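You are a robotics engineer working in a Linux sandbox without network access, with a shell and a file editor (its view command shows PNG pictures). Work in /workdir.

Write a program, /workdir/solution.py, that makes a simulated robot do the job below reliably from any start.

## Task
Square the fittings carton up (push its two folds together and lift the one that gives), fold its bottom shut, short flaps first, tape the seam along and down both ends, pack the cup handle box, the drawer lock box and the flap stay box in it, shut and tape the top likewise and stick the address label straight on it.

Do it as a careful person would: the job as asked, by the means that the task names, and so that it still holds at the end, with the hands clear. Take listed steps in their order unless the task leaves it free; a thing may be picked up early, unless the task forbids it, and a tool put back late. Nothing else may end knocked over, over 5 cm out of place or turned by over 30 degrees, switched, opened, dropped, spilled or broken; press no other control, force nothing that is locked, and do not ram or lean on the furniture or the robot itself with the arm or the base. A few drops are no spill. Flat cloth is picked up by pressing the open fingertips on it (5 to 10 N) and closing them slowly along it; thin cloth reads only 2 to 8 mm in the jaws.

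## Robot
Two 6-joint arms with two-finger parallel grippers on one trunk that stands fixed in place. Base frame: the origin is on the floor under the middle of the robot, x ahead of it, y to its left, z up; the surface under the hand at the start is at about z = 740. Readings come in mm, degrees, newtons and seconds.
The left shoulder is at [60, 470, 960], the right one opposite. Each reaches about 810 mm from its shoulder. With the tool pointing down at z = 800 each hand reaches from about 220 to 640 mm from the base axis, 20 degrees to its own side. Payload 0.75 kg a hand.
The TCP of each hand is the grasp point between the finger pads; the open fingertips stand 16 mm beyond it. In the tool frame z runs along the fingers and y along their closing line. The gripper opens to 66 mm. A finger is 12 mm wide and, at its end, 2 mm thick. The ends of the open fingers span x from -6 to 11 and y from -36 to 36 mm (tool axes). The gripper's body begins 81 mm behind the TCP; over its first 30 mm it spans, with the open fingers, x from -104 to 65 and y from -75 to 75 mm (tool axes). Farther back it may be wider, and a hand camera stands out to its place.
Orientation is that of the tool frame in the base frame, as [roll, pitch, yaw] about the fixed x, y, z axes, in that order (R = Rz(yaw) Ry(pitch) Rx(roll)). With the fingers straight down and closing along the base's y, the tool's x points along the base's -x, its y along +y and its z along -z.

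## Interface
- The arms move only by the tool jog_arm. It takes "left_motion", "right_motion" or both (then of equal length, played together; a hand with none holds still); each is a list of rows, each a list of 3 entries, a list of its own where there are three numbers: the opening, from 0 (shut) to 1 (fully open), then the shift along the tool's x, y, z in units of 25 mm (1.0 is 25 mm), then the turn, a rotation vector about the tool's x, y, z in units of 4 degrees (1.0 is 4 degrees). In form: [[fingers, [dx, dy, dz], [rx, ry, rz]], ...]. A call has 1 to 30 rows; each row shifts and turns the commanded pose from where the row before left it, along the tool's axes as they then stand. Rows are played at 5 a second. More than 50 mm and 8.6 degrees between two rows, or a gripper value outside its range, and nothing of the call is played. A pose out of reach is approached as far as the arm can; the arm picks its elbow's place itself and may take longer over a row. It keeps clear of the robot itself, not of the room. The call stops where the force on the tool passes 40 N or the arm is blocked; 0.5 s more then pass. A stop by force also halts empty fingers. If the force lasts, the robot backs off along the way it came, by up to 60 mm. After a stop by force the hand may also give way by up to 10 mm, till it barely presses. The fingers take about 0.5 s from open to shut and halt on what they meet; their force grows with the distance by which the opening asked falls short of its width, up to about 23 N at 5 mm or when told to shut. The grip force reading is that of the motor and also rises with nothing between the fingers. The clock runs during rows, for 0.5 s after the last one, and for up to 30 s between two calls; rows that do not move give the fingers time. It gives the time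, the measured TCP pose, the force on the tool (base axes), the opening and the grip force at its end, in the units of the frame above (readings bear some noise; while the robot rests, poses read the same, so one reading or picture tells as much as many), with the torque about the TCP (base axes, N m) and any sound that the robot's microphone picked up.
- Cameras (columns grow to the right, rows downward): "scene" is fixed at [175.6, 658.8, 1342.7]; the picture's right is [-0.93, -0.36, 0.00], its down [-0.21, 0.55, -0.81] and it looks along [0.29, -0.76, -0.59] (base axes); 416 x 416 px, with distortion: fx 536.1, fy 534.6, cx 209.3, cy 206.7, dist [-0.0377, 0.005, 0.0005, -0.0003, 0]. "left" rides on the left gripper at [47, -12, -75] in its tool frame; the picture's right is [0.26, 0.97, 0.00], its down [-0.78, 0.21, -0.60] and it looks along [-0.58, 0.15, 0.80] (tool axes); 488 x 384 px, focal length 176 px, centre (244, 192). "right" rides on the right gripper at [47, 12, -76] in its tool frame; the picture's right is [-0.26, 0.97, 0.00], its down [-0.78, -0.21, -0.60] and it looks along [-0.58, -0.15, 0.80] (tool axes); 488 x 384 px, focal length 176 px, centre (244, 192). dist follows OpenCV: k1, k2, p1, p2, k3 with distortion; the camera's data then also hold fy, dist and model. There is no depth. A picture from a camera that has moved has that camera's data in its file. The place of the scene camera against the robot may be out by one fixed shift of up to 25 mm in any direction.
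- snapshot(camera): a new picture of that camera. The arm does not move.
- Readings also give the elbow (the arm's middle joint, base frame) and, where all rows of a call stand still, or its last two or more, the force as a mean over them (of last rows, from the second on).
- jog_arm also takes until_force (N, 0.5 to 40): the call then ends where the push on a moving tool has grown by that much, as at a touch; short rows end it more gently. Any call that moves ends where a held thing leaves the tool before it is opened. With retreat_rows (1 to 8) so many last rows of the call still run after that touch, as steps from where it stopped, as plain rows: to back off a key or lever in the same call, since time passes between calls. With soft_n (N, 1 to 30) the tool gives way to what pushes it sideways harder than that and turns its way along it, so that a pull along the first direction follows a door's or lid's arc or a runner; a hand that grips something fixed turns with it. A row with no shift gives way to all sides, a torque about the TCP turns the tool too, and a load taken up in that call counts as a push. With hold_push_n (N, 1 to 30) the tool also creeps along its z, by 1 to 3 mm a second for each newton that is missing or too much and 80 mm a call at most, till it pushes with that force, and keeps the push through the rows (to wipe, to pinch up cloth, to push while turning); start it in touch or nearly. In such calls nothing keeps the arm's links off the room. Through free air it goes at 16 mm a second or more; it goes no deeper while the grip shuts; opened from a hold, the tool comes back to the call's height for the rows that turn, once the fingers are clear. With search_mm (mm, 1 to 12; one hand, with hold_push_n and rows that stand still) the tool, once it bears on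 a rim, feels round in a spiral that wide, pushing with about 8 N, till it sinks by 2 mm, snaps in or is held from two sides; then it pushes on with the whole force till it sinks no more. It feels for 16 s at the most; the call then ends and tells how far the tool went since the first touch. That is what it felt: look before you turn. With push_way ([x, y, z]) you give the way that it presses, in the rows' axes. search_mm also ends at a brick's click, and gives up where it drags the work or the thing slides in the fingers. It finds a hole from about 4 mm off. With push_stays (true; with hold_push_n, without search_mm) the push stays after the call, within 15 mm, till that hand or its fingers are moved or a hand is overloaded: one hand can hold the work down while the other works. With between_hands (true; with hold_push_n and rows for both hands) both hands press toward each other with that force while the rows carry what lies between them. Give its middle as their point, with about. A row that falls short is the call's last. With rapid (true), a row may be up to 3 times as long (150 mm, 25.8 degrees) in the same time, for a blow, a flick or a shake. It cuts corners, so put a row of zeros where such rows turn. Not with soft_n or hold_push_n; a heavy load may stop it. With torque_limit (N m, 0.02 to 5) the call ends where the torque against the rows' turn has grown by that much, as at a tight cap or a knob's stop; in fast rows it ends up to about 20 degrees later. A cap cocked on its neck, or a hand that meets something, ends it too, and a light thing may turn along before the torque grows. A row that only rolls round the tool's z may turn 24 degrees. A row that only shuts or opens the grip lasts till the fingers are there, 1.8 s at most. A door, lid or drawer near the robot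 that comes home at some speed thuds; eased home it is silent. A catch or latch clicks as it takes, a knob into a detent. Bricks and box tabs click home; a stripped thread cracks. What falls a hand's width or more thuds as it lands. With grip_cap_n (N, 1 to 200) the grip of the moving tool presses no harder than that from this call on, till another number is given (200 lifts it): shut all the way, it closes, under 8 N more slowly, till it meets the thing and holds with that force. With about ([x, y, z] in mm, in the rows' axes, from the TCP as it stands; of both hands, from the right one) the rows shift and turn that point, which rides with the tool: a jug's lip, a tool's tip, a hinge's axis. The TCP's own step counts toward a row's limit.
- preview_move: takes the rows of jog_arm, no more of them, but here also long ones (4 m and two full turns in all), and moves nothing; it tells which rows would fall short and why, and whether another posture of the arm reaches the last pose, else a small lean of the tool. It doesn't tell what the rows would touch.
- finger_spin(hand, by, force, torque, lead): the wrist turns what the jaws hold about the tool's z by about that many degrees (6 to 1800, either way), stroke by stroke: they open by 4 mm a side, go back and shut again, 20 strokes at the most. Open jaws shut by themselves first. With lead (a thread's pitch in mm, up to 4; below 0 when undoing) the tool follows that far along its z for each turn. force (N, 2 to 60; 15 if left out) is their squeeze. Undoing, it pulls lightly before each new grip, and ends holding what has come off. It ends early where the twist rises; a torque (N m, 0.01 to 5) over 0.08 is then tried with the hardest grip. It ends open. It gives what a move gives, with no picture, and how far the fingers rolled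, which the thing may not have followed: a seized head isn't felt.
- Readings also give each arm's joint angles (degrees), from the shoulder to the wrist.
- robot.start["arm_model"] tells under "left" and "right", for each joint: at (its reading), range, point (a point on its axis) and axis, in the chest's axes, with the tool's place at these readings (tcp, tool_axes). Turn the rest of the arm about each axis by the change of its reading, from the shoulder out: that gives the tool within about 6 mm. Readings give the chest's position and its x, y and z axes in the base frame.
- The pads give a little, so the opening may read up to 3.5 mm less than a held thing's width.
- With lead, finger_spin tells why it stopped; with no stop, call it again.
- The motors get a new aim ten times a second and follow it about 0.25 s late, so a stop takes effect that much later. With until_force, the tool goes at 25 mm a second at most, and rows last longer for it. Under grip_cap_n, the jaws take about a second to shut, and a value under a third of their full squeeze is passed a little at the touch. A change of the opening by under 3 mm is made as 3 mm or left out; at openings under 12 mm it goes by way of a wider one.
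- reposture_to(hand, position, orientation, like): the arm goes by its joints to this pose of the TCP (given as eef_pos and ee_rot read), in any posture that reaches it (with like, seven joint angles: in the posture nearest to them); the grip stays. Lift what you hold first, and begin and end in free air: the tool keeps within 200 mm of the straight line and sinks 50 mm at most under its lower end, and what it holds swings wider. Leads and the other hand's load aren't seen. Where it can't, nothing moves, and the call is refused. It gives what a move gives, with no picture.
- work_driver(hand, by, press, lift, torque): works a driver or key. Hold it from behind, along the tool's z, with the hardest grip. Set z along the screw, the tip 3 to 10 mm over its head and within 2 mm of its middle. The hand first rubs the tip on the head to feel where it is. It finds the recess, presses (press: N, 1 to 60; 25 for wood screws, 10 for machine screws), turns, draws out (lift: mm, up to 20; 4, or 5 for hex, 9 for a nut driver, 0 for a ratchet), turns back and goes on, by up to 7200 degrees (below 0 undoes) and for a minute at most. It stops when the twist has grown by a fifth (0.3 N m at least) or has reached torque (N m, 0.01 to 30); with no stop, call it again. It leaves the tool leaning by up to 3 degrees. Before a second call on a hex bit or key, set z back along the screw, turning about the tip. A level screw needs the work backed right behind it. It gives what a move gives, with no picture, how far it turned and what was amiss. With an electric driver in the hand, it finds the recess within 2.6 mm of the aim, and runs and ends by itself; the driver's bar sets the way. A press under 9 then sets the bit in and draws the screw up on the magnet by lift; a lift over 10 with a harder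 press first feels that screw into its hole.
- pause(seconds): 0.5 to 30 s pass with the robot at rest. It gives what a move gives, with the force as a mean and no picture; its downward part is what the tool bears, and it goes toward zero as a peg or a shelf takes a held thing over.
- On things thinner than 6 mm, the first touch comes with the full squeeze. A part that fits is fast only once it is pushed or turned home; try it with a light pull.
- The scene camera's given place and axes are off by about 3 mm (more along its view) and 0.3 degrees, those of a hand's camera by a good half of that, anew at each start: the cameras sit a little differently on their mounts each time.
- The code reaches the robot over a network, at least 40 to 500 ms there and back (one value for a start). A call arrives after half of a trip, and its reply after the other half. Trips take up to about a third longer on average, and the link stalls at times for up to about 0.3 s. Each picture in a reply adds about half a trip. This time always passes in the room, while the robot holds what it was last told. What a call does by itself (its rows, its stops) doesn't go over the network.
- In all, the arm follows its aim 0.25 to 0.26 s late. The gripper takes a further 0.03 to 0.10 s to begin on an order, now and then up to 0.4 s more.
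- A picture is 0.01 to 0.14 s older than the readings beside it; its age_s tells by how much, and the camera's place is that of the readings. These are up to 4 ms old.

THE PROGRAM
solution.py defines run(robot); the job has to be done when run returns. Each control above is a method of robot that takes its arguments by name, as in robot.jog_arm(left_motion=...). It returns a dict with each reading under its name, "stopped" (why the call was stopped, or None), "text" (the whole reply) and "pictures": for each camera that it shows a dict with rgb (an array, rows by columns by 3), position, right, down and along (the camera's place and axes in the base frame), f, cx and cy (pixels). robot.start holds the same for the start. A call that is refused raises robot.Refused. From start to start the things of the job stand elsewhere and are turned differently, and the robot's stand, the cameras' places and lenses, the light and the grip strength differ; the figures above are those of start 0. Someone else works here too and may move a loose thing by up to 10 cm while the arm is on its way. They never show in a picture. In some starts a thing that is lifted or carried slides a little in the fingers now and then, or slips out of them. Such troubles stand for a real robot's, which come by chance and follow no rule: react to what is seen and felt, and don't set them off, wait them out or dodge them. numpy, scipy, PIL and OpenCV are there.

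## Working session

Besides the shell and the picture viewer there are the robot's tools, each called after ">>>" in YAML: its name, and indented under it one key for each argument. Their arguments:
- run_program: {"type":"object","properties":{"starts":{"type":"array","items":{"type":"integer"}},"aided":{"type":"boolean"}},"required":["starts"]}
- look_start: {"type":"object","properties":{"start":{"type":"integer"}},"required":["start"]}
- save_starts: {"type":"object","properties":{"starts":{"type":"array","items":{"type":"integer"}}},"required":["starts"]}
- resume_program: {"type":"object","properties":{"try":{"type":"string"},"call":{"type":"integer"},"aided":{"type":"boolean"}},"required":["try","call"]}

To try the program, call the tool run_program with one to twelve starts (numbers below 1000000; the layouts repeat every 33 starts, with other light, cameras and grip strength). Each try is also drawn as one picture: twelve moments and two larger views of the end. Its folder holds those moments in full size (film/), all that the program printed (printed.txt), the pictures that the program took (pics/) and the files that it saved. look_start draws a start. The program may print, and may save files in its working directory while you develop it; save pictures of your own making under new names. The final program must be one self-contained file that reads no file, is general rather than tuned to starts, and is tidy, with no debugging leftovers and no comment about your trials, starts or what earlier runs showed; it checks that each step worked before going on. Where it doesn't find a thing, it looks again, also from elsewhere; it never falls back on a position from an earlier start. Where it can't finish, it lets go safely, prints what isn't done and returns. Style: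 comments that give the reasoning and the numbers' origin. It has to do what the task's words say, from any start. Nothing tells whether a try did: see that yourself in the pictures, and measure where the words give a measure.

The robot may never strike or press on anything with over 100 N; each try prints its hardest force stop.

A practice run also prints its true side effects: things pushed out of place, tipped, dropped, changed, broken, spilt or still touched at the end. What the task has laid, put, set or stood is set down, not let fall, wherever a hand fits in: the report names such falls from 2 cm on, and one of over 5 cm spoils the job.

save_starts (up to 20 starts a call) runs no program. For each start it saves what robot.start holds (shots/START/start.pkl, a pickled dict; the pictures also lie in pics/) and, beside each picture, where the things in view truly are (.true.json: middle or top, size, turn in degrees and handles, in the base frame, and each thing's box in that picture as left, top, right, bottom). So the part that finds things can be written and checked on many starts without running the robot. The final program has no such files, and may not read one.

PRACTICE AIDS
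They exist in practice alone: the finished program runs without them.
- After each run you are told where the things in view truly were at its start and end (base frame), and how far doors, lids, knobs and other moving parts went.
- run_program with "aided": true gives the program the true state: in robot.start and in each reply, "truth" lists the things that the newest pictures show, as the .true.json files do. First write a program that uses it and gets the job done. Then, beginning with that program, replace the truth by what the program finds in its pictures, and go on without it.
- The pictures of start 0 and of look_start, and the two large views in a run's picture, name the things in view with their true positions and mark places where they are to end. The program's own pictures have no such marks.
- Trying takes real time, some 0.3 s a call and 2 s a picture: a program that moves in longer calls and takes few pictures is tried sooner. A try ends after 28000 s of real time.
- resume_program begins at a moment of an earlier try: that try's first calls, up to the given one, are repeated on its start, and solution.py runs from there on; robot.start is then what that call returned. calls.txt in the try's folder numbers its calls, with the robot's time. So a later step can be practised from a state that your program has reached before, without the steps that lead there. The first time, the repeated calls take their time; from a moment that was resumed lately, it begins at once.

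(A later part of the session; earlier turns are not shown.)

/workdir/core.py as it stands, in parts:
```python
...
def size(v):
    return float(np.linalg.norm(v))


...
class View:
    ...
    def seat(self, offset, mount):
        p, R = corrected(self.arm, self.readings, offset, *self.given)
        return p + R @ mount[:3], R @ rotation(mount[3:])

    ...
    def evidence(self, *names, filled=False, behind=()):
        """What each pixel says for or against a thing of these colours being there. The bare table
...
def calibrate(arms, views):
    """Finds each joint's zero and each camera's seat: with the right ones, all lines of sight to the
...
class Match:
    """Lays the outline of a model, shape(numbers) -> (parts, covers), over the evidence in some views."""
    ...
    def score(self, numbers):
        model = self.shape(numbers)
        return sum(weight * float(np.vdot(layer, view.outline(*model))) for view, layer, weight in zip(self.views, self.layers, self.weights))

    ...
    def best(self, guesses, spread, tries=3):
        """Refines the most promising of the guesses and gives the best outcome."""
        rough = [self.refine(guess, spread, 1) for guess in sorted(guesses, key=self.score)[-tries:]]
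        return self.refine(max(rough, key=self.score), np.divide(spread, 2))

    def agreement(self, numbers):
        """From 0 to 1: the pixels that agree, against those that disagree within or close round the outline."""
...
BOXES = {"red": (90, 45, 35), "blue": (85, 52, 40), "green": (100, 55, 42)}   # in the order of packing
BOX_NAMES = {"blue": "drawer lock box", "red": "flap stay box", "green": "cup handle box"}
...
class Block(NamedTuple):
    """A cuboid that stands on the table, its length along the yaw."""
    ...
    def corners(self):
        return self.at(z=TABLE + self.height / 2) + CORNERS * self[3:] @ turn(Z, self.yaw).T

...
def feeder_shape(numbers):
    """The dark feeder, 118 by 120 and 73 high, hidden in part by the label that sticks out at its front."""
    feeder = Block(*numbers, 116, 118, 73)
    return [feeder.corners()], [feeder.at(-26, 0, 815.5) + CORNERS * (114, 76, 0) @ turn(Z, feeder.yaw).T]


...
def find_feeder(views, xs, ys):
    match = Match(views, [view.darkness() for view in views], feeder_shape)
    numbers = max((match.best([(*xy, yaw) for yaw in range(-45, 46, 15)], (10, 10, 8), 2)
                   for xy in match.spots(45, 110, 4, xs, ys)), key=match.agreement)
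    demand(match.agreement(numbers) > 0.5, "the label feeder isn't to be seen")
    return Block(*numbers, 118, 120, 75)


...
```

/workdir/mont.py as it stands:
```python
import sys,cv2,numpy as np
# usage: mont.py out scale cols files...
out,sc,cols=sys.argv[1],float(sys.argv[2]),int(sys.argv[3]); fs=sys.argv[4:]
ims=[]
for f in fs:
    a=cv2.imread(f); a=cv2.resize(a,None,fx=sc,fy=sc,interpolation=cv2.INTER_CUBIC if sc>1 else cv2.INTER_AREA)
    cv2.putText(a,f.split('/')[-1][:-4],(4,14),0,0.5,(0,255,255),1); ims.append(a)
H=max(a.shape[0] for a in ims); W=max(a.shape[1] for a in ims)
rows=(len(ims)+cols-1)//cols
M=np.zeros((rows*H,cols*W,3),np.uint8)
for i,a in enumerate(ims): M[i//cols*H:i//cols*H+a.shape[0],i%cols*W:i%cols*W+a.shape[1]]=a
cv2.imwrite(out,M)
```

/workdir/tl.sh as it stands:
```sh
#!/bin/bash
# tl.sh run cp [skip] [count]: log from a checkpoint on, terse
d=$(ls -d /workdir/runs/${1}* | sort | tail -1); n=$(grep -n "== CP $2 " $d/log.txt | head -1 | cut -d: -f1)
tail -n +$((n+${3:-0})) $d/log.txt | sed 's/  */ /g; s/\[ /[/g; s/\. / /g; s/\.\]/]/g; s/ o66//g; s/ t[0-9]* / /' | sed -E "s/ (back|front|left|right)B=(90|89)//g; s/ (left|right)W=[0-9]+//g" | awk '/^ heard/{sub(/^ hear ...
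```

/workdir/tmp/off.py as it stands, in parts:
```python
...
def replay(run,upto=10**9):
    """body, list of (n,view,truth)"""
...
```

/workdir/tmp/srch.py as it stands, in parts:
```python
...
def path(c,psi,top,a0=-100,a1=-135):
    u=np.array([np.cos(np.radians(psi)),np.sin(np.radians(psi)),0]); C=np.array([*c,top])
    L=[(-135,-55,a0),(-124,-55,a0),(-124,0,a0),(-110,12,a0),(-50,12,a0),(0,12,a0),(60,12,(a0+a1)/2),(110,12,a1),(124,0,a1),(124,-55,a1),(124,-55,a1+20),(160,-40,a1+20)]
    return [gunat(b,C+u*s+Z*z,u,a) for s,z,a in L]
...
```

```bash
cd /workdir; cat src/2_sight.py | sed -n 1,207p
```

```text
# ---------------------------------------------------------------- pictures

# Hue, its tolerance in degrees, and the saturation at a thing's edge: about half of its own.
TINTS = {"card": (32, 14, 0.17), "tape": (29, 10, 0.45), "red": (3, 12, 0.22),
         "green": (134, 24, 0.17), "blue": (220, 20, 0.17)}


class View:
    """A picture from a hand's camera, with the camera's true place."""

    def __init__(self, picture, arm, body):
        self.rgb, self.arm, self.readings = np.asarray(picture["rgb"]), arm, body.joints(arm)
        U, _, V = np.linalg.svd(np.column_stack([picture["right"], picture["down"], picture["along"]]))
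        self.p, self.R = self.given = np.array(picture["position"], float), U @ V
        self.f, self.centre = picture["f"], np.array([picture["cx"], picture["cy"]]) - 0.5
        # The hand's own fingers, wedges that widen from the tips, hide a part of the picture.
        (p, R), half = body.read(arm), body.gap(arm) / 2
        wedge = np.array([(x, half + y, z) for back, front, thick, z in ((-4, 9, 3, 17), (-11, 30, 30, -55), (-10, 20, 60, -80))
                          for x in (back, front) for y in (0, thick)])
        self.clear = grown(self.outline([p + wedge * (1, side, 1) @ R.T for side in (1, -1)]), 2) == 0
        self.p, self.R = self.seat(arm.offset, arm.mount)
        # Table and walls are nearly white and fill most of the picture: they give the colour cast.
        lit = self.rgb[::3, ::3].reshape(-1, 3).astype(np.float32)
        casts = np.log(lit[(lit.max(1) < 250) & (lit.min(1) > 70)])
        casts -= casts.mean(1, keepdims=True)
        for reach in (0.12, 0.06, 0.04):
            near = casts[np.abs(casts - arm.cast).max(1) < reach]
            if len(near) > 1500:
                arm.cast = np.median(near, 0)
        balanced = cv2.GaussianBlur(self.rgb / np.exp(arm.cast) / 255, (0, 0), 0.6).astype(np.float32)
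        self.hue, saturation, value = cv2.split(cv2.cvtColor(balanced, cv2.COLOR_RGB2HSV))
        self.light = value / np.percentile(value, 85)
        self.saturation = saturation * self.light / (self.light + 0.08)   # the dark is too noisy to have a colour

    def seat(self, offset, mount):
        p, R = corrected(self.arm, self.readings, offset, *self.given)
        return p + R @ mount[:3], R @ rotation(mount[3:])

    def rays(self, pixels):
        """Lines of sight in the camera's axes."""
        return np.column_stack([(pixels - self.centre) / self.f, np.ones(len(pixels))])

    def pixels(self, points):
        seen = (points - self.p) @ self.R
        return seen[..., :2] / np.maximum(seen[..., 2:], 4) * self.f + self.centre

    def sample(self, layer, points):
        """A layer's values at a grid of points; nought where the camera doesn't see them."""
        return cv2.remap((layer * self.clear).astype(np.float32), self.pixels(points).astype(np.float32), None, cv2.INTER_LINEAR)

    def outline(self, parts, covers=()):
        """The pixels that show one of these convex parts and none of the covers."""
        canvas = np.zeros(self.rgb.shape[:2], np.uint8)
        for value, bodies in ((1, parts), (0, covers)):
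            for corners in bodies:
                cv2.fillConvexPoly(canvas, cv2.convexHull((self.pixels(corners) * 16).astype(np.int32)), value, shift=4)
        return canvas

    def tint(self, name):
        """From -1 to 1: whether a pixel has this colour."""
        hue, tolerance, edge = TINTS[name]
        fitting = np.clip(2 - 1.5 * np.abs(wrap(self.hue - hue)) / tolerance, 0, 1)
        return np.clip((self.saturation * fitting - edge) / 0.08, -1, 1)

    def evidence(self, *names, filled=False, behind=()):
        """What each pixel says for or against a thing of these colours being there. The bare table
        speaks against it; dark or otherwise coloured things hardly do, for they may stand in front."""
        votes, clear = np.max([self.tint(name) for name in names], 0), self.clear & (grown(self.outline(behind), 3) == 0)
        if filled:   # a box is a coloured frame round white print
            solid = np.zeros(votes.shape, np.uint8)
            for contour in cv2.findContours(grown((votes > 0) & clear, 2), cv2.RETR_EXTERNAL, cv2.CHAIN_APPROX_SIMPLE)[0]:
                cv2.fillConvexPoly(solid, cv2.convexHull(contour), 1)
            votes[grown(1 - solid, 3) == 0] = 1
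        bare = (self.light > 0.42) & (self.saturation < 0.3)
        return (np.where((votes < 0) & ~bare, 0.15 * votes, votes) * clear).astype(np.float32)

    def darkness(self):
        votes = np.clip((0.5 - cv2.medianBlur(self.light, 5)) / 0.15, -1, 1)
        return (np.where(self.saturation < 0.3, votes, -0.15) * self.clear).astype(np.float32)


def level_grid(xs, ys, z):
    return np.stack(np.meshgrid(np.arange(*xs, 5.0), np.arange(*ys, 5.0), [z]), -1)[:, :, 0]


def grown(mask, pixels):
    return cv2.dilate(mask.astype(np.uint8), np.ones((2 * pixels + 1,) * 2, np.uint8))


def landmarks(view, tilt):
    """Lines of sight to the marks in a picture, and their looks. The picture is first redrawn for a
    camera that points down, tipped ahead by `tilt`, so that a surface looks alike from everywhere."""
    side, f = 720, 200
    to_ray = view.R.T @ frame(X * sin(tilt) - Z * cos(tilt), -Y) @ [[1, 0, -side / 2], [0, 1, -side / 2], [0, 0, f]]
    rays = np.dstack([*np.meshgrid(range(side), range(side)), np.ones((side, side))]) @ to_ray.T
    source = (rays[..., :2] / np.maximum(rays[..., 2:], 1) * view.f + view.centre).astype(np.float32)
    grey = cv2.createCLAHE(2.0, (4, 3)).apply(cv2.cvtColor(view.rgb, cv2.COLOR_RGB2GRAY))
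    grey = cv2.remap(grey, source, None, cv2.INTER_CUBIC, borderMode=cv2.BORDER_REPLICATE)
    hidden = cv2.remap(view.clear.astype(np.uint8), source, None, cv2.INTER_NEAREST) == 0
    sift = cv2.SIFT_create(2500, contrastThreshold=0.012, enable_precise_upscale=True)
    upright = {spot.pt: cv2.KeyPoint(*spot.pt, spot.size, 0, 0, spot.octave) for spot in sift.detect(grey, 1 - grown(hidden, 4))}
    spots, looks = sift.compute(grey, list(upright.values()))
    rays = np.array([(*spot.pt, 1) for spot in spots]) @ to_ray.T
    return rays / np.linalg.norm(rays, axis=1, keepdims=True), np.sqrt(looks / looks.sum(1, keepdims=True))


def calibrate(arms, views):
    """Finds each joint's zero and each camera's seat: with the right ones, all lines of sight to the
    same mark meet in a point. Gives the number of marks that both cameras have seen."""
    rays, owner, links = [], [], []
    for tilt in (0, 55):   # square on to the table, and to the leaflet
        found = []
        for number, view in enumerate(views):
            sights, looks = landmarks(view, tilt)
            found.append((len(rays), looks))
            rays += list(sights)
            owner += [number] * len(sights)
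        for (first, a), (second, b) in combinations(found, 2):
            unlike = np.sqrt(np.maximum(2 - 2 * a @ b.T, 0))
            best, two = unlike.argmin(1), np.partition(unlike, 1, axis=1)
            sure = np.flatnonzero((two[:, 0] < 0.8 * two[:, 1]) & (unlike.argmin(0)[best] == np.arange(len(a))))
            links += zip(first + sure, second + best[sure])
    rays, owner, links = np.array(rays), np.array(owner), np.array(links)
    # What to expect: degrees for the six joints, then mm and degrees for the camera's seat.
    spread = np.array([[1, 0.3, 0.3, 2.2, 2, 3], [1.3, 1.3, 1.8, 0.18, 0.18, 0.18]])

    def misses(x, sights, mark):
        """By how many pixels each line of sight misses its mark."""
        errors = dict(zip(arms, x.reshape(2, 2, 6) * spread))
        p, R = (np.array(part)[owner[sights]] for part in zip(*(view.seat(*errors[view.arm]) for view in views)))
        way, gather = np.einsum("nij,nj->ni", R, rays[sights]), csr_matrix((np.ones(len(mark)), (mark, np.arange(len(mark)))))
        across, far = np.eye(3) - way[:, :, None] * way[:, None], np.ones(len(mark))
        for _ in range(2):   # the second time, the nearer cameras count for more
            weighted = across / far[:, None, None] ** 2
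            A = (gather @ weighted.reshape(-1, 9)).reshape(-1, 3, 3) + 1e-14 * np.eye(3)
            places = np.linalg.solve(A, (gather @ np.einsum("nij,nj->ni", weighted, p))[..., None])[mark, :, 0]
            far = np.maximum(np.sum((places - p) * way, 1), 30)
        return np.cross(way, places - p) * (views[0].f / far[:, None]), far

    def settle(x, sights, mark, scales):
        for scale in scales:   # wrong matches count less and less
            miss, far = misses(x, sights, mark)
            J = np.column_stack([(misses(x + step, sights, mark)[0] - miss).ravel() / 0.01 for step in 0.01 * np.eye(24)])
            badness = np.bincount(mark, np.sum(miss ** 2, 1) + 1e4 * ((far < 60) | (far > 1500))) / np.bincount(mark)
            weight = np.repeat((1.5 * scale * (1 + badness[mark] / scale ** 2)) ** -2, 3)
            x = x - np.linalg.solve(J.T @ (J * weight[:, None]) + np.eye(24), J.T @ (weight * miss.ravel()) + x)
        return x, badness < 0.6

    # Pairs first. Joined up over many pictures, the good ones also tell how far off each mark is.
    x, good = settle(np.zeros(24), links.ravel(), np.repeat(np.arange(len(links)), 2), (8, 8, 4, 4, 2, 1, 1, 0.5))
    sights = np.unique(links[good])
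    groups = connected_components(csr_matrix((np.ones(good.sum()), links[good].T), (len(rays),) * 2))[1]
    mark = np.unique(groups[sights], return_inverse=True)[1]
    x, good = settle(x, sights, mark, (3, 2, 1, 1, 0.6, 0.6, 0.6))
    for arm, (offset, mount) in zip(arms, x.reshape(2, 2, 6) * spread):
        arm.offset, arm.mount = offset, mount
    for view in views:
        view.p, view.R = view.seat(view.arm.offset, view.arm.mount)
    sides = np.bincount(mark, [views[number].arm.side for number in owner[sights]])
    return int(np.sum(good & (np.abs(sides) < np.bincount(mark))))


class Match:
    """Lays the outline of a model, shape(numbers) -> (parts, covers), over the evidence in some views."""

    def __init__(self, views, layers, shape, weights=None):
        self.views, self.layers, self.shape, self.weights = views, layers, shape, weights or [1] * len(views)

    def score(self, numbers):
        model = self.shape(numbers)
        return sum(weight * float(np.vdot(layer, view.outline(*model))) for view, layer, weight in zip(self.views, self.layers, self.weights))

    def refine(self, guess, spread, rounds=2):
        """Climbs from the guess. Numbers with no spread stay; those that the views leave open keep near the guess."""
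        guess, free = np.array(guess, float), np.diag(spread)[np.nonzero(spread)]
        x = np.zeros(len(free))
        for reach in (1, 0.4, 0.2)[:rounds]:
            x = minimize(lambda x: x @ x - self.score(guess + x @ free), x, method="Nelder-Mead",
                         options=dict(initial_simplex=x + reach * np.vstack([0 * x, np.eye(len(x))]), xatol=0.03, fatol=3)).x
        return guess + x @ free

    def best(self, guesses, spread, tries=3):
        """Refines the most promising of the guesses and gives the best outcome."""
        rough = [self.refine(guess, spread, 1) for guess in sorted(guesses, key=self.score)[-tries:]]
        return self.refine(max(rough, key=self.score), np.divide(spread, 2))

    def agreement(self, numbers):
        """From 0 to 1: the pixels that agree, against those that disagree within or close round the outline."""
        agree, disagree = 0, 150
        for view, layer in zip(self.views, self.layers):
            inside = view.outline(*self.shape(numbers))
            rim = grown(inside, 6) - inside
            agree += np.sum(layer * inside > 0.5)
            disagree += np.sum(layer * inside < -0.5) + np.sum(layer * rim > 0.5)
        return agree / (agree + disagree)

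    def spots(self, height, width, count=3, xs=(150, 800), ys=(-850, 520)):
        """The places on the table where most of the views show the thing's colour."""
        grid = level_grid(xs, ys, TABLE + height)
        votes = sum(view.sample(np.maximum(layer, -0.5), grid) for view, layer in zip(self.views, self.layers))
        votes, found = cv2.GaussianBlur(np.maximum(votes, 0), (0, 0), width / 20), []
        for _ in range(count):
            found.append(grid.reshape(-1, 3)[votes.argmax(), :2])
            votes[np.linalg.norm(grid[..., :2] - found[-1], axis=-1) < width] = -1
        return found
```

```bash
cd /workdir; ls runs/083_start141/my | grep ov_ | tr '\n' ' '; echo; cat tmp/off.py; python3 mont.py tmp/a.png 0.6 4 runs/083_start141/my/ov_066* runs/083_start141/my/ov_069* runs/083_start141/my/ov_082* runs/083_start141/my/ov_085*
```

```text
ov_020_find_box.jpg ov_020_find_carton.jpg ov_020_find_feeder.jpg ov_020_find_gun.jpg ov_022_find_box.jpg ov_025_find_box.jpg ov_034_find_box.jpg ov_036_find_box.jpg ov_039_find_box.jpg ov_048_find_box.jpg ov_050_find_box.jpg ov_066_find_box.jpg ov_069_find_box.jpg ov_082_find_box.jpg ov_085_find_box.jpg ov_098_find_box.jpg ov_101_find_box.jpg ov_114_find_box.jpg ov_138_find_box.jpg ov_141_find_box.jpg 
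"""offline helpers"""
import sys; sys.path.insert(0,'/workdir')
import dev, core, numpy as np, cv2, time, pickle, glob, json
from core import *
class Stub:
    def __init__(s,start): s.start=start
def replay(run,upto=10**9):
    """body, list of (n,view,truth)"""
    L=dev.load(run); b=Body(Stub(L[0][3])); out=[]; T={}
    for n,name,k,r in L:
        if n>upto: break
        for t in r.get('truth') or []: T[t['name']]=t
        if 'left_eef_pos' in r: b.reply=r
        for cam,pic in (r.get('pictures') or {}).items():
            if cam!='scene':
                a=b.left if cam=='left' else b.right
                v=View(pic,a,b); v.n=n; v.truth=dict(T); v.fresh={t['name']:t for t in r.get('truth') or []}; out.append(v)
    return b,out
def mont(ims,name,cols=4,sc=1):
    ims=[cv2.resize(a,None,fx=sc,fy=sc,interpolation=cv2.INTER_AREA if sc<1 else cv2.INTER_CUBIC) for a in ims]
    ims=[np.dstack([a]*3) if a.ndim==2 else a for a in ims]
    H=max(a.shape[0] for a in ims); W=max(a.shape[1] for a in ims); M=np.zeros(((len(ims)+cols-1)//cols*H,cols*W,3),np.uint8)
    for i,a in enumerate(ims): M[i//cols*H:i//cols*H+a.shape[0],i%cols*W:i%cols*W+a.shape[1]]=a
    cv2.imwrite('/workdir/tmp/'+name+'.png',M[:,:,::-1])
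def views(run,cp=None,cprun=None):
    """views of a run by call number, with the calibration of a checkpoint"""
    fs=sorted(glob.glob(f'/workdir/runs/{cprun or run}*/cp/{cp or "*"}.pkl')); job=pickle.load(open(fs[0],'rb')); b=job.body; out={}; T={}
    for n,name,k,r in dev.load(run):
        for t in r.get('truth') or []: T[t['name']]=t
        if 'left_eef_pos' in r: b.reply=r
        if name=='snapshot':
            cam=k['camera']
            if cam!='scene':
                v=View(r['pictures'][cam],b.left if cam=='left' else b.right,b); v.truth=dict(T); out[n]=v
    return job,out
def over(v,parts,covers=(),col=(0,255,0),a=None):
    a=v.rgb.copy() if a is None else a; cv2.drawContours(a,cv2.findContours(v.outline(parts,covers),cv2.RETR_LIST,cv2.CHAIN_APPROX_NONE)[0],-1,col,1); return a
def lay(l): return ((np.clip(l,-1,1)+1)*127).astype(np.uint8)
```

View /workdir/tmp/a.png

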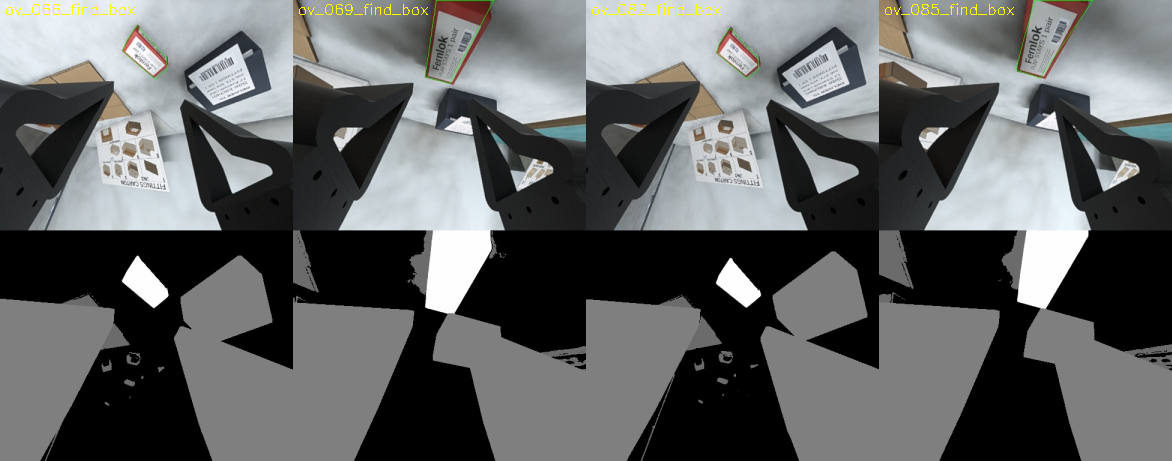

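```bash
cd /workdir; cat runs/083_start142/log.txt | sed 's/  */ /g; s/\[ /[/g; s/\. / /g; s/\.\]/]/g; s/ o66//g' | grep -v "^#.* r \[310" | sed -n '8,75p' | cut -c1-130
```

```text
 find_table [320 595] 
 find_feeder [662.2 298.3 34.4 118 120 75 ] agree 0.81 true [654.0, 299.0, 777.0] -55.0 0
 find_box [605.3 135 134.9 90 45 35 ] agree 0.83 red true [598.0, 137.0, 757.0] -45.0 0
 find_box [482.6 157.1 130.4 85 52 40 ] agree 0.96 blue true [477.0, 159.0, 760.0] 131.0 0
 find_box [445.6 275 16.2 100 55 42 ] agree 0.88 green true [440.0, 275.0, 761.0] -164.0 0
 find_gun [529.1 -517 26.4 1 ] agree 0.94 true [524.0, -516.0, 769.0] 27.0 0
 find_carton [479.8 -125.3 102.2 2 0 0 0 1 0 ] agree 0.99 in[416 -62 818] -78 backW=178 leftW=2 rightW=2
#21 t42 l [472 165 931] e[-1 0 1] F[0 0 2]
 find_box [482.3 157.2 -49.5 85 52 40 ] agree 0.96 blue true [477.0, 159.0, 760.0] 131.0 0
#23 t45 l [482 157 875] e[-1 0 1] F[-4 3 0]
#24 t47 l [482 157 825] e[-1 0 0] F[-1 2 1]
 find_box [481.2 157.4 -49.5 85 52 40 ] agree 0.98 blue true [477.0, 159.0, 760.0] 131.0 0
#26 t48 l [481 157 787] e[1 -1 2] F[0 -1 1]
#27 t50 l [481 157 787] e[0 -1 2] F[1 0 1]
#28 t51 l [481 157 755] e[-1 0 1] F[1 0 1]
#29 t53 l [481 157 755] e[-1 0 0] F[-2 1 3] o52
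#30 t59 l [365 365 767] e[-2 0 -1] F[-1 0 0] o52
#31 t60 l [365 365 755] e[-1 0 1] F[0 0 4] o52
#32 t62 l [365 365 755] e[-2 -1 0] F[0 0 0]
#33 t64 l [365 365 845] e[-1 0 0] F[0 0 -3]
 find_box [364 365 90.5 85 52 40 ] agree 0.96 blue true [360.0, 366.0, 760.0] -90.0 0
#35 t69 l [566 159 925] e[1 1 -1] F[-4 3 -1]
 find_box [604.4 136.4 134.7 90 45 35 ] agree 0.95 red true [598.0, 137.0, 757.0] -45.0 0
#37 t72 l [604 136 870] e[2 2 -2] F[-6 2 0] o54
#38 t73 l [604 136 820] e[1 1 0] F[1 -1 1] o54
 find_box [602.8 135.7 134.8 90 45 35 ] agree 0.97 red true [598.0, 137.0, 757.0] -45.0 0
#40 t74 l [603 136 782] e[-1 1 -3] F[-3 1 1] o54
#41 t76 l [603 136 782] e[-1 1 -3] F[-2 1 1] o54
#42 t77 l [603 136 750] e[-1 0 1] F[-1 1 2] o54
#43 t79 l [603 136 750] e[-1 0 0] F[-2 1 1] o0
== HITCH Hitch("the flap stay box isn't in the jaws")
#44 t81 l [601 136 750] e[0 -1 -2] F[-2 1 1] o25
#45 t83 l [589 148 812] e[0 -1 -2] F[5 -3 -2] o25
#46 t85 l [589 148 980] e[0 1 1] F[-5 3 -1] o25
#47 t88 l [310 330 1000] e[1 1 -3] F[3 -1 0]
#48 t89 r [435 -483 1009] e[0 0 0] F[-1 0 -1]
#49 t91 r [439 -480 1074] e[-1 -1 0] F[-3 -1 -3]
#51 t96 l [563 160 925] e[1 -1 1] F[-3 3 -1]
 find_box [667.4 102.9 135.3 90 45 35 ] agree 0.88 red true [661.0, 103.0, 757.0] -45.0 0
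#53 t99 l [563 160 1010] e[-1 0 -1] F[-5 2 -2]
#56 t106 l [675 100 865] e[-1 -1 0] F[-4 4 1] o0
#57 t107 l [675 100 800] e[0 -2 0] F[-4 4 2] o0
#58 t109 l [675 100 784] e[1 -1 1] F[-3 3 2] o0
#59 t110 l [675 100 782] e[1 -1 1] F[-4 2 2] o0
#60 t111 l [675 100 781] e[1 -1 1] F[-3 4 4] o0
#61 t112 l [675 100 779] e[1 -1 3] F[-3 3 3] o0
#62 t113 l [675 100 778] e[2 -2 4] F[-3 3 3] o0
#63 t114 l [675 100 776] e[2 -3 6] F[-3 2 3] o0
#64 t115 l [675 100 775] e[2 -3 8] F[-2 1 4] o0
#65 t116 l [675 100 773] e[3 -3 9] F[-3 2 5] o0
#66 t118 l [675 100 772] e[3 -3 10] F[-3 2 7] o0
#67 t119 l [637 114 772] e[2 -2 10] F[3 -2 5] o0
#68 t122 l [637 114 862] e[-1 2 -1] F[2 -1 -2] o0
#71 t126 l [591 141 925] e[1 4 0] F[-5 3 -1]
 find_box [667.7 103.2 135.4 90 45 35 ] agree 0.91 red true [661.0, 103.0, 757.0] -45.0 0
#73 t129 l [591 141 980] e[0 5 1] F[-6 4 -2]
#76 t136 l [675 100 865] e[1 2 0] F[-4 3 2] o0
#77 t138 l [675 100 800] e[2 2 1] F[-3 3 2] o0
#78 t139 l [675 100 784] e[0 0 0] F[-4 3 2] o0
#79 t140 l [675 100 782] e[-1 0 0] F[-2 3 2] o0
#80 t141 l [675 100 781] e[0 0 1] F[-3 3 3] o0
#81 t142 l [675 100 780] e[0 -1 3] F[-3 2 1] o0
#82 t144 l [675 100 778] e[1 -1 4] F[-2 2 3] o0
#83 t145 l [675 100 776] e[1 -2 6] F[-3 3 4] o0
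#84 t146 l [675 100 775] e[2 -2 7] F[-2 2 4] o0
#85 t147 l [675 100 774] e[2 -2 9] F[-3 2 5] o0
#86 t148 l [675 100 772] e[2 -3 10] F[-3 3 7] o0
#87 t150 l [638 114 772] e[0 -5 10] F[3 -2 5] o0
```

```bash
cd /workdir; W=130 ./tl.sh 083_start144 438 14 42
```

```text
#454 r [466 -432 993] e[-3 1 0] F[-2 0 -4] o22
#455 l [295 -78 912] e[-3 -2 4] F[-1 4 0]
#456 r [522 -247 982] e[-2 1 0] F[-4 -1 -3] o22
#457 r [497 -225 982] e[-4 1 -3] F[4 2 -4] o22
 still_there 1.0 agree 0.94 [2.7 -1.4 0.4]
 find_grasp [42.2 0 -18.3] [0 -2.4 0 ] agree 0.95 handle [482 -240 1020] true [485.0, -239.0, 1020.0] 75.0 92
#460 r [498 -224 982] e[2 0 5] F[-4 0 -4] o22
#461 r [498 -224 982] e[2 0 5] F[-3 -1 -5] o22
#462 l [295 -78 856] e[1 3 -6] F[-3 5 18] o65
#463 r [485 -213 982] e[-5 0 -6] F[7 -1 -4] o22 <rip>
#464 r [483 -209 982] e[-4 -1 -6] F[7 -2 -4] o22
#465 r [482 -207 982] e[-4 -2 -6] F[8 -2 -4] o22
#466 r [480 -206 982] e[-4 -2 -6] F[7 -2 -4] o22
#467 r [479 -205 982] e[-4 -3 -6] F[7 -2 -5] o23
#468 r [479 -205 1032] e[-5 0 -5] F[4 -1 -7] o23 <snaprip>
#469 r [476 -201 1032] e[-3 -4 -5] F[6 -3 -5] o23
#470 r [469 -195 1052] e[0 -1 -1] F[4 2 5] o22 <rip>
#471 r [409 -148 1052] e[2 -3 -2] F[3 1 4] o22 <riprip>
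#472 r [409 -148 1051] e[2 -2 0] F[3 0 6] o22
#473 l [374 -76 872] e[4 3 -1] F[-3 4 1] o0
#474 l [374 -76 850] e[5 0 2] F[-3 2 19] o0
#475 r [199 27 995] e[-1 -2 -9] F[1 -3 0] o22 <ripriprip>
#476 r [200 28 986] e[-1 -1 -1] F[-1 0 5] o22
#477 r [161 60 966] e[6 -11 -5] F[-2 3 -2] o22 <rip>
#478 r [171 55 966] e[0 -9 -8] F[-4 7 -5] o22 <rip>
#479 r [176 51 966] e[-1 -8 -8] F[-5 8 -4] o23 <rip>
#480 r [179 48 966] e[-4 -5 -9] F[-6 9 -5] o23
#481 r [179 48 927] e[-4 -6 -8] F[-6 4 -3] o23 <snaprip>
#482 r [245 -5 974] e[-11 11 5] F[-7 7 3] o23
#483 r [535 -253 1080] e[1 -3 -1] F[-3 -1 -5] o22 <snap>
#484 l [374 -14 936] e[5 2 -2] F[4 -3 -1] o0
 find_grasp [35.8 0 -16.1] [0 -7.7 0 ] agree 0.97 handle [525 -270 1113] true [528.0, -270.0, 1111.0] 66.0 93
 STOP stopped in row 22 (right hand): the held thing left the tool; the commanded pose is now the measured one
#486 r [421 -510 999] e[0 0 0] F[0 0 -1] o0
== HITCH Hitch('the thing has left the fingers')
#487 l [379 -12 936] e[3 2 0] F[3 -3 -1] o25
#488 l [388 28 980] e[4 1 0] F[4 -3 -1] o25
#489 l [388 28 1010] e[2 1 1] F[-1 -1 -2] o25
#490 l [310 330 1000] e[0 0 1] F[2 -1 0]
#491 r [421 -510 999] e[1 0 0] F[0 0 -1] o25
#492 r [409 -482 1054] e[0 0 4] F[0 1 -1] o25
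#493 r [310 -450 1000] e[1 0 4] F[-1 0 0]
```

```bash
cd /workdir; grep -h "tape_seen" runs/083_start14[34]/log.txt | sed 's/  */ /g' | cut -c1-50 | tr '\n' ';'; echo; cat tmp/tp2.py; cd tmp; python3 tp2.py 083_start144:236 083_start144:493 083_start144:574 083_start144:652 083_start143:250 083_start143:509 083_start143:558
```

```text
 tape_seen [1. 1. 1.] agree 0.96 true [499.0, -625; tape_seen [0. 1. 0.] agree 0.98 true [405.0, -649; tape_seen [1. 1. 1.] agree 0.97 true [410.0, -649; tape_seen [1. 1. 1.] agree 0.97 true [410.0, -652;
import sys; sys.path.insert(0,'/workdir/tmp')
from off import *
# tp2.py run:cp ... : rectified tape pictures from the two looks after a checkpoint
ims=[]
for a in sys.argv[1:]:
    run,cp=a.split(':'); cp=int(cp); job,V=views(run,cp)
    ns=[n for n in sorted(V) if n>cp][:2] if job.guesses else [n for n in sorted(V) if n<=cp][-2:]
    vs=[V[n] for n in ns]; c=find_carton(vs,*job.guesses) if job.guesses else job.carton
    print(a,ns,np.round(c[:3]),np.round(tape_seen(vs,c),2))
    for v in vs:
        s=np.arange(-200,200,.7); b=np.arange(-60,60,.7)
        along=np.clip(s,-113,113); down=np.abs(s-along)
        g=c.top+along[None,:,None]*c.u-down[None,:,None]*Z+b[:,None,None]*c.n
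        im=cv2.remap(v.rgb,v.pixels(g).astype(np.float32),None,cv2.INTER_CUBIC); im[86,::6]=255; im[::6,[124,447]]=255; ims.append(im)
mont(ims,'a',2)
083_start144:236 [239, 240] [ 353. -133.  140.] [1. 1. 1.]
083_start144:493 [495, 496] [ 356. -129.  140.] [1. 1. 1.]
083_start144:574 [576, 577] [ 357. -130.  140.] [1. 1. 1.]
083_start144:652 [655, 656] [ 357. -130.  140.] [1. 1. 1.]
083_start143:250 [253, 254] [ 352. -134.  139.] [1. 1. 1.]
083_start143:509 [511, 512] [ 353. -128.  140.] [0. 1. 0.]
083_start143:558 [561, 562] [ 354. -131.  140.] [1. 1. 1.]
```

View /workdir/tmp/a.png

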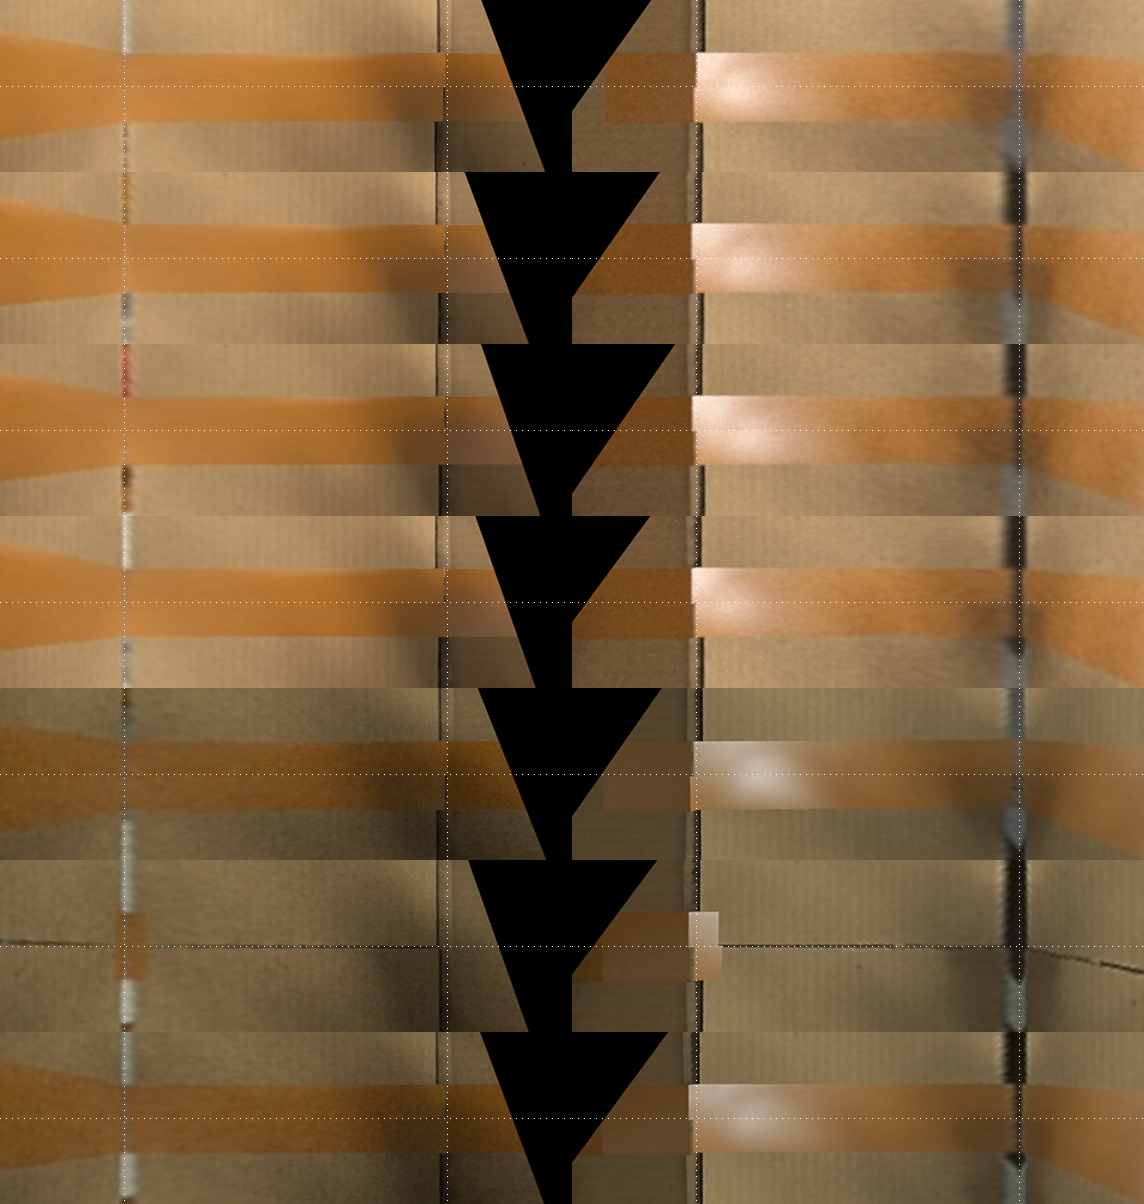

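```bash
cd /workdir; W=150 ./tl.sh 083_start144 493 0 16; echo; W=130 ./tl.sh 083_start144 493 0 200 | grep -B7 -A3 HITCH | head -14; echo; W=130 ./tl.sh 083_start143 449 18 26
```

```text
== CP 493 t872
#494 l [272 -45 948] e[4 0 0] F[-1 3 0] | r [441 -214 948] e[2 0 5] F[-4 -1 0]
 find_carton [356.4 -129.4 140.4 90 88 67 83 0 1 ] agree 0.97 in[358 -128 748] -39 backT=90 backW=91 frontT=90 leftT=92 rightT=92
== STEP tape
#497 l [272 -45 1010] e[4 0 0] F[0 0 -2]
#498 r [441 -214 1010] e[1 0 5] F[2 1 -1]
#499 l [310 330 1000] e[-1 0 0] F[2 -2 0] | r [310 -450 1000] e[1 0 2] F[3 0 0]
#500 r [500 -627 970] e[2 2 5] F[-3 1 -1]
 find_gun FAILED the tape gun isn't to be seen [np.float64(0.0)]
#502 l [310 330 1010] e[-1 0 0] F[0 0 -2]
#503 r [500 -627 1010] e[2 2 5] F[-2 1 -1]
#504 l [310 330 1000] e[0 0 3] F[1 0 2] | r [310 -450 1000] e[3 0 5] F[4 0 2]
#505 r [300 -300 1040] e[0 0 3] F[-3 0 -2]
#507 r [420 -470 1030] e[2 -2 6] F[-2 1 0]
#509 r [470 -300 1010] e[0 0 8] F[-3 -1 -1]
#511 r [340 -240 1010] e[-2 -2 3] F[2 2 1]

#562 r [181 47 920] e[-5 -7 -12] F[-5 4 -3] o23 <snapriprip>
#563 r [247 -5 967] e[-18 15 5] F[-8 8 5] o23
#564 r [537 -253 1072] e[0 -2 -2] F[-2 -1 -4] o22 <snap>
#565 l [374 -14 936] e[1 1 -3] F[3 -3 -1] o0
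 find_grasp [40 0 -17.5] [-0 -8.1 0 ] agree 0.93 handle [525 -269 1109] true [531.0, -267.0, 1109.0] 114.0 91
 STOP stopped in row 13 (right hand): the held thing left the tool; the commanded pose is now the measured one
#567 r [455 -453 996] e[0 0 0] F[1 0 0] o0
== HITCH Hitch('the thing has left the fingers')
#568 l [375 -13 934] e[1 1 -1] F[4 -3 -1] o25
#569 l [385 26 978] e[1 0 -3] F[4 -2 -1] o25
#570 l [385 26 1010] e[2 1 -5] F[0 0 -1] o25

#467 r [497 -627 970] e[0 -2 0] F[-4 1 -1]
 find_gun [410.5 -645.8 15.6 1 ] agree 0.94 true [405.0, -645.0, 769.0] 15.0 0
#470 r [450 -635 786] e[-3 3 -6] F[0 0 0]
#471 r [450 -635 786] e[-4 3 -6] F[0 0 1]
#472 r [450 -635 751] e[2 -2 1] F[-1 1 2]
#473 r [450 -635 751] e[2 -2 1] F[-1 1 1] o22
#474 r [503 -620 927] e[-2 2 -6] F[-5 2 -5] o22
#476 r [467 -432 993] e[-7 0 -1] F[-4 0 -4] o22
#477 l [293 -79 912] e[-3 1 0] F[-1 4 1]
#478 r [522 -245 982] e[-3 0 0] F[-3 0 -5] o22
#479 r [497 -224 982] e[-6 2 -3] F[3 1 -5] o22
 still_there 1.0 agree 0.94 [1.5 -0.5 0.3]
 find_grasp [42.6 0 -16 ] [0 -0.3 -0 ] agree 0.96 handle [485 -235 1020] true [480.0, -234.0, 1019.0] 135.0 90
#482 r [496 -225 982] e[-1 0 -1] F[3 0 -4] o22
#483 r [496 -225 982] e[-1 0 -1] F[4 1 -5] o22
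#484 l [293 -79 856] e[0 3 -5] F[-3 4 16] o65
#485 r [483 -214 982] e[-3 -1 -3] F[8 -2 -6] o22 <rip>
#486 r [483 -212 982] e[-4 -2 -2] F[6 -3 -5] o22
#487 r [482 -211 982] e[-2 -2 -3] F[7 -2 -5] o22
#488 r [482 -211 1032] e[-3 -1 -3] F[5 -2 -7] o22 <snaprip>
#489 r [474 -204 1052] e[2 -12 -6] F[3 0 0] o22 <rip>
#490 r [474 -204 1060] e[1 -9 -10] F[2 0 -4] o22
#491 r [476 -202 1050] e[6 -16 -8] F[3 -2 0] o22
#492 r [476 -202 1041] e[6 -20 -12] F[1 0 -2] o22
#493 r [476 -202 1029] e[6 -20 -11] F[2 -2 -2] o22
#494 l [293 -79 1010] e[1 0 2] F[0 0 -1]
```

```bash
cd /workdir; W=150 ./tl.sh 083_start143 449 44 8;  W=130 ./tl.sh 083_start143 509 20 22; grep -n "^49[0-3] \|^48[89] " runs/083_start143/calls.txt | cut -c1-200; ls runs/083_start143/pics | awk -F_ '$1>=480 && $1<=500' | tr '\n' ' '
```

```text
#492 r [476 -202 1041] e[6 -20 -12] F[1 0 -2] o22
#493 r [476 -202 1029] e[6 -20 -11] F[2 -2 -2] o22
#494 l [293 -79 1010] e[1 0 2] F[0 0 -1]
#495 l [310 330 1000] e[-1 -1 1] F[2 0 0]
#496 r [522 -246 1090] e[1 -3 3] F[-4 -1 -6] o22
 find_grasp [35.8 0 -9.2] [0 -1.6 -0 ] agree 0.97 handle [515 -255 1129] true [505.0, -258.0, 1132.0] -8.0 91
#499 r [492 -623 967] e[0 -1 2] F[-5 2 -5] o22 <snap>
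#500 r [450 -635 760] e[-2 1 1] F[0 1 0] o22
 find_grasp [40.9 0 -16.2] [0 -0 -0] agree 0.96 handle [483 -235 1018] true [478.0, -234.0, 1016.0] 170.0 90
#531 r [494 -224 984] e[-2 0 -1] F[3 2 -5] o22
#532 r [494 -224 984] e[-2 0 0] F[3 1 -5] o22
#533 l [292 -77 856] e[0 5 -5] F[-4 8 19] o65
#534 r [481 -213 984] e[0 0 0] F[7 -2 -4] o22 <rip>
#535 r [481 -213 1034] e[-2 1 -1] F[6 -2 -7] o22 <snaprip>
#536 r [480 -211 1034] e[-1 -1 -1] F[5 -3 -6] o22
#537 r [472 -205 1054] e[2 -2 0] F[2 1 2] o22 <rip>
#538 r [404 -149 1054] e[3 -4 0] F[2 1 4] o22 <riprip>
#539 l [371 -75 872] e[6 -1 5] F[-2 3 0] o0
#540 l [371 -75 850] e[5 -1 2] F[-1 2 15] o0
#541 r [194 26 997] e[-2 -2 -5] F[0 -4 1] o22 <ripripriprip>
#542 r [195 27 992] e[-1 -1 0] F[-1 0 3] o22
#543 r [158 58 972] e[4 -9 -3] F[-3 1 -1] o22 <rip>
#544 r [166 54 972] e[0 -8 -6] F[-6 7 -5] o22 <rip>
#545 r [170 51 972] e[-2 -5 -5] F[-5 8 -4] o22
#546 r [171 50 972] e[-2 -6 -5] F[-4 6 -5] o22
#547 r [173 48 972] e[-2 -6 -5] F[-4 8 -5] o23
#548 r [173 48 933] e[-2 -7 -3] F[-5 4 -2] o23 <ripsnaprip>
#549 r [177 48 933] e[-4 -6 -4] F[-5 2 -4] o23
#550 r [242 -6 981] e[-6 8 9] F[-5 7 2] o23
#551 r [532 -256 1086] e[5 -3 5] F[-3 -1 -6] o22 <snap>
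488:488 834.1 s jog_arm
489:489 837.6 s jog_arm
490:490 841.6 s jog_arm
491:491 843.0 s jog_arm
492:492 844.4 s jog_arm
493:493 845.8 s jog_arm
481_left.json 481_left.png 482_right.json 482_right.png 485_left.json 485_left.png 486_right.json 486_right.png 499_left.json 499_left.png 500_right.json 500_right.png 
```

```bash
cd /workdir; grep -n "find_gun\|HITCH\|STEP" runs/083_start144/log.txt | sed 's/  */ /g' | awk -F: '$1>430' | cut -c1-110 | head -32; grep -h "label_skew\|label_on" runs/083_start14[34]/log.txt | sed 's/  */ /g'
```

```text
437:== STEP fold_long_flaps
454:== STEP tape
459: find_gun [ 408.3 -652.9 15.5 1. ] agree 0.93 true [410.0, -652.0, 769.0] 16.0 0
509:== HITCH Hitch('the thing has left the fingers')
520:== STEP tape
525: find_gun FAILED the tape gun isn't to be seen [np.float64(0.0)]
535: find_gun [ 478.6 -511.3 52.2 1. ] agree 0.95 true [480.0, -509.0, 769.0] 52.0 0
539: find_gun [ 479.8 -506.8 51.6 1. ] agree 0.95 true [480.0, -509.0, 769.0] 52.0 0
546: find_gun [ 408.2 -648.1 16.1 1. ] agree 0.93 true [410.0, -647.0, 769.0] 16.0 0
597:== HITCH Hitch('the thing has left the fingers')
608:== STEP tape
613: find_gun FAILED the tape gun isn't to be seen [np.float64(0.0)]
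623: find_gun [ 475.9 -443.6 65. 1. ] agree 0.94 true [477.0, -440.0, 769.0] 65.0 0
627: find_gun [ 477.8 -436.7 64.7 1. ] agree 0.96 true [477.0, -440.0, 769.0] 65.0 0
634: find_gun [ 408.6 -647.2 16.2 1. ] agree 0.93 true [411.0, -646.0, 769.0] 16.0 0
688:== STEP label
721:== STEP None
726: find_gun [ 413.4 -645.5 16.4 1. ] agree 0.94 true [415.0, -644.0, 769.0] 17.0 0
730: find_gun [ 419.4 -643.6 16.1 1. ] agree 0.96 true [415.0, -644.0, 769.0] 17.0 0
737: find_gun [ 422.1 -636.6 66.5 -1. ] agree 0.79 true [421.0, -630.0, 769.0] 42.0 0
741: find_gun [ 425.2 -622.9 43.1 -1. ] agree 0.87 true [421.0, -630.0, 769.0] 42.0 0
748: find_gun [ 423. -636.1 67.1 -1. ] agree 0.79 true [421.0, -630.0, 769.0] 42.0 0
752: find_gun [ 425.7 -622.2 43.7 -1. ] agree 0.87 true [421.0, -630.0, 769.0] 42.0 0
759: find_gun [ 424. -636.8 67.5 -1. ] agree 0.79 true [422.0, -630.0, 769.0] 42.0 0
763: find_gun [ 428.2 -621.8 44.3 -1. ] agree 0.86 true [422.0, -630.0, 769.0] 42.0 0
769:== HITCH Hitch("the tape gun won't lie where it should")
781: find_gun [ 424.8 -638.5 68.5 -1. ] agree 0.81 true [420.0, -630.0, 769.0] 42.0 0
785: find_gun [ 417.3 -623.8 58.3 -1. ] agree 0.75 true [420.0, -630.0, 769.0] 42.0 0
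792: find_gun [ 427.8 -632.8 67. -1. ] agree 0.77 true [426.0, -627.0, 769.0] 43.0 0
796: find_gun [ 424.5 -619. 58.9 -1. ] agree 0.75 true [426.0, -627.0, 769.0] 43.0 0
803: find_gun [ 423.4 -632. 66.6 -1. ] agree 0.78 true [423.0, -627.0, 769.0] 43.0 0
807: find_gun [ 428. -619.2 44.3 -1. ] agree 0.89 true [423.0, -627.0, 769.0] 43.0 0
 label_on_feeder 1.0 agree 0.80 true [543.0, 199.0, 815.0] -86.0 0
 label_skew 0.6 agree 0.95 true [369.0, -96.0, 845.0] -129.0 0
 label_on_feeder 1.0 agree 0.73 true [638.0, 91.0, 815.0] -114.0 0
 label_skew 0.2 agree 0.97 true [375.0, -95.0, 845.0] -130.0 0
```

```bash
cd /workdir/tmp; cat > fb.py <<'E'
import sys; sys.path.insert(0,'/workdir/tmp')
from off import *
# faces' scores for each locate picture of runs that have no checkpoint: recalibrate
for run in sys.argv[1:]:
    b,V=replay(run); calibrate(b.arms,V[:14])
    f=find_feeder(V[:14:2],(340,780),(-100,460)); screen=np.concatenate(feeder_shape(f[:3]))
    for v in V[14:]:
        v.p,v.R=v.seat(v.arm.offset,v.arm.mount)
        if v.arm.name!='left' or not glob.glob(f'/workdir/runs/{run}*/my/ov_{v.n:03d}_find_box.jpg') or v.p[2]<990: continue
        for c,(l,w,h) in BOXES.items():
            t=v.fresh.get(BOX_NAMES[c])
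            if not t or size((np.array(t['centre'])-v.p)[:2])>130 or t['centre'][2]>765: continue
            m=Match([v],[v.evidence(c,filled=True,behind=screen)],lambda box:([Block(*box).corners()],))
            r=[m.best([(*t['centre'][:2],y,*face) for y in range(0,180,30)],(8,8,15,0,0,0),2) for face in ((l,w,h),(l,h,w),(w,h,l))]
            print(v.n,c,np.round([m.agreement(x) for x in r],2),np.round([m.score(x) for x in r]),end=' | ')
    print()
E
python3 fb.py 083_start141 083_start142 083_start143 | cut -c1-900
```

```text
22 green [1.  0.8 0.8] [4552. 3961. 3436.] | 36 blue [0.9 0.9 0.8] [3713. 3438. 2631.] | 50 red [0.9 0.9 0.6] [3168. 3167. 1777.] | 66 red [0.9 0.9 0.6] [3197. 3224. 1743.] | 82 red [0.9 0.9 0.6] [2816. 2863. 1582.] | 114 red [0.9 0.9 0.6] [2874. 2908. 1548.] | 138 red [0.9 0.9 0.6] [3085. 3119. 1648.] | 138 blue [0. 0. 0.] [0. 0. 0.] | 
22 blue [1.  0.8 0.8] [3686. 3065. 3181.] | 22 green [1.  0.9 0.8] [5061. 4649. 4311.] | 36 red [0.9 0.8 0.8] [3352. 2910. 2828.] | 36 green [0. 0. 0.] [0. 0. 0.] | 52 green [0. 0. 0.] [0. 0. 0.] | 154 green [0. 0. 0.] [0. 0. 0.] | 
22 blue [0.9 0.9 0.8] [3452. 3205. 2744.] | 36 blue [0. 0. 0.] [0. 0. 0.] | 36 green [1.  0.9 0.8] [4626. 4206. 3111.] | 50 red [0.9 0.8 0.8] [3273. 2618. 2702.] | 80 red [0.9 0.9 0.7] [3108. 2999. 1791.] | 321 red [0.9 0.9 0.6] [3110. 2959. 1738.] | 342 red [0.8 0.7 0.7] [3188. 2836. 2363.] | 347 red [0.8 0.7 0.7] [3447. 3086. 2640.] | 351 blue [0.9 0.8 0.8] [3662. 3283. 2911.] | 377 red [0.8 0.8 0.8] [2397. 2313. 1806.] | 382 red [0.9 0.8 0.8] [2450. 2245. 1896.] | 386 green [1.  0.9 0.8] [4481. 3990. 2992.] | 410 red [0.6 0.6 0.8] [ -8.  22. 434.] | 
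```

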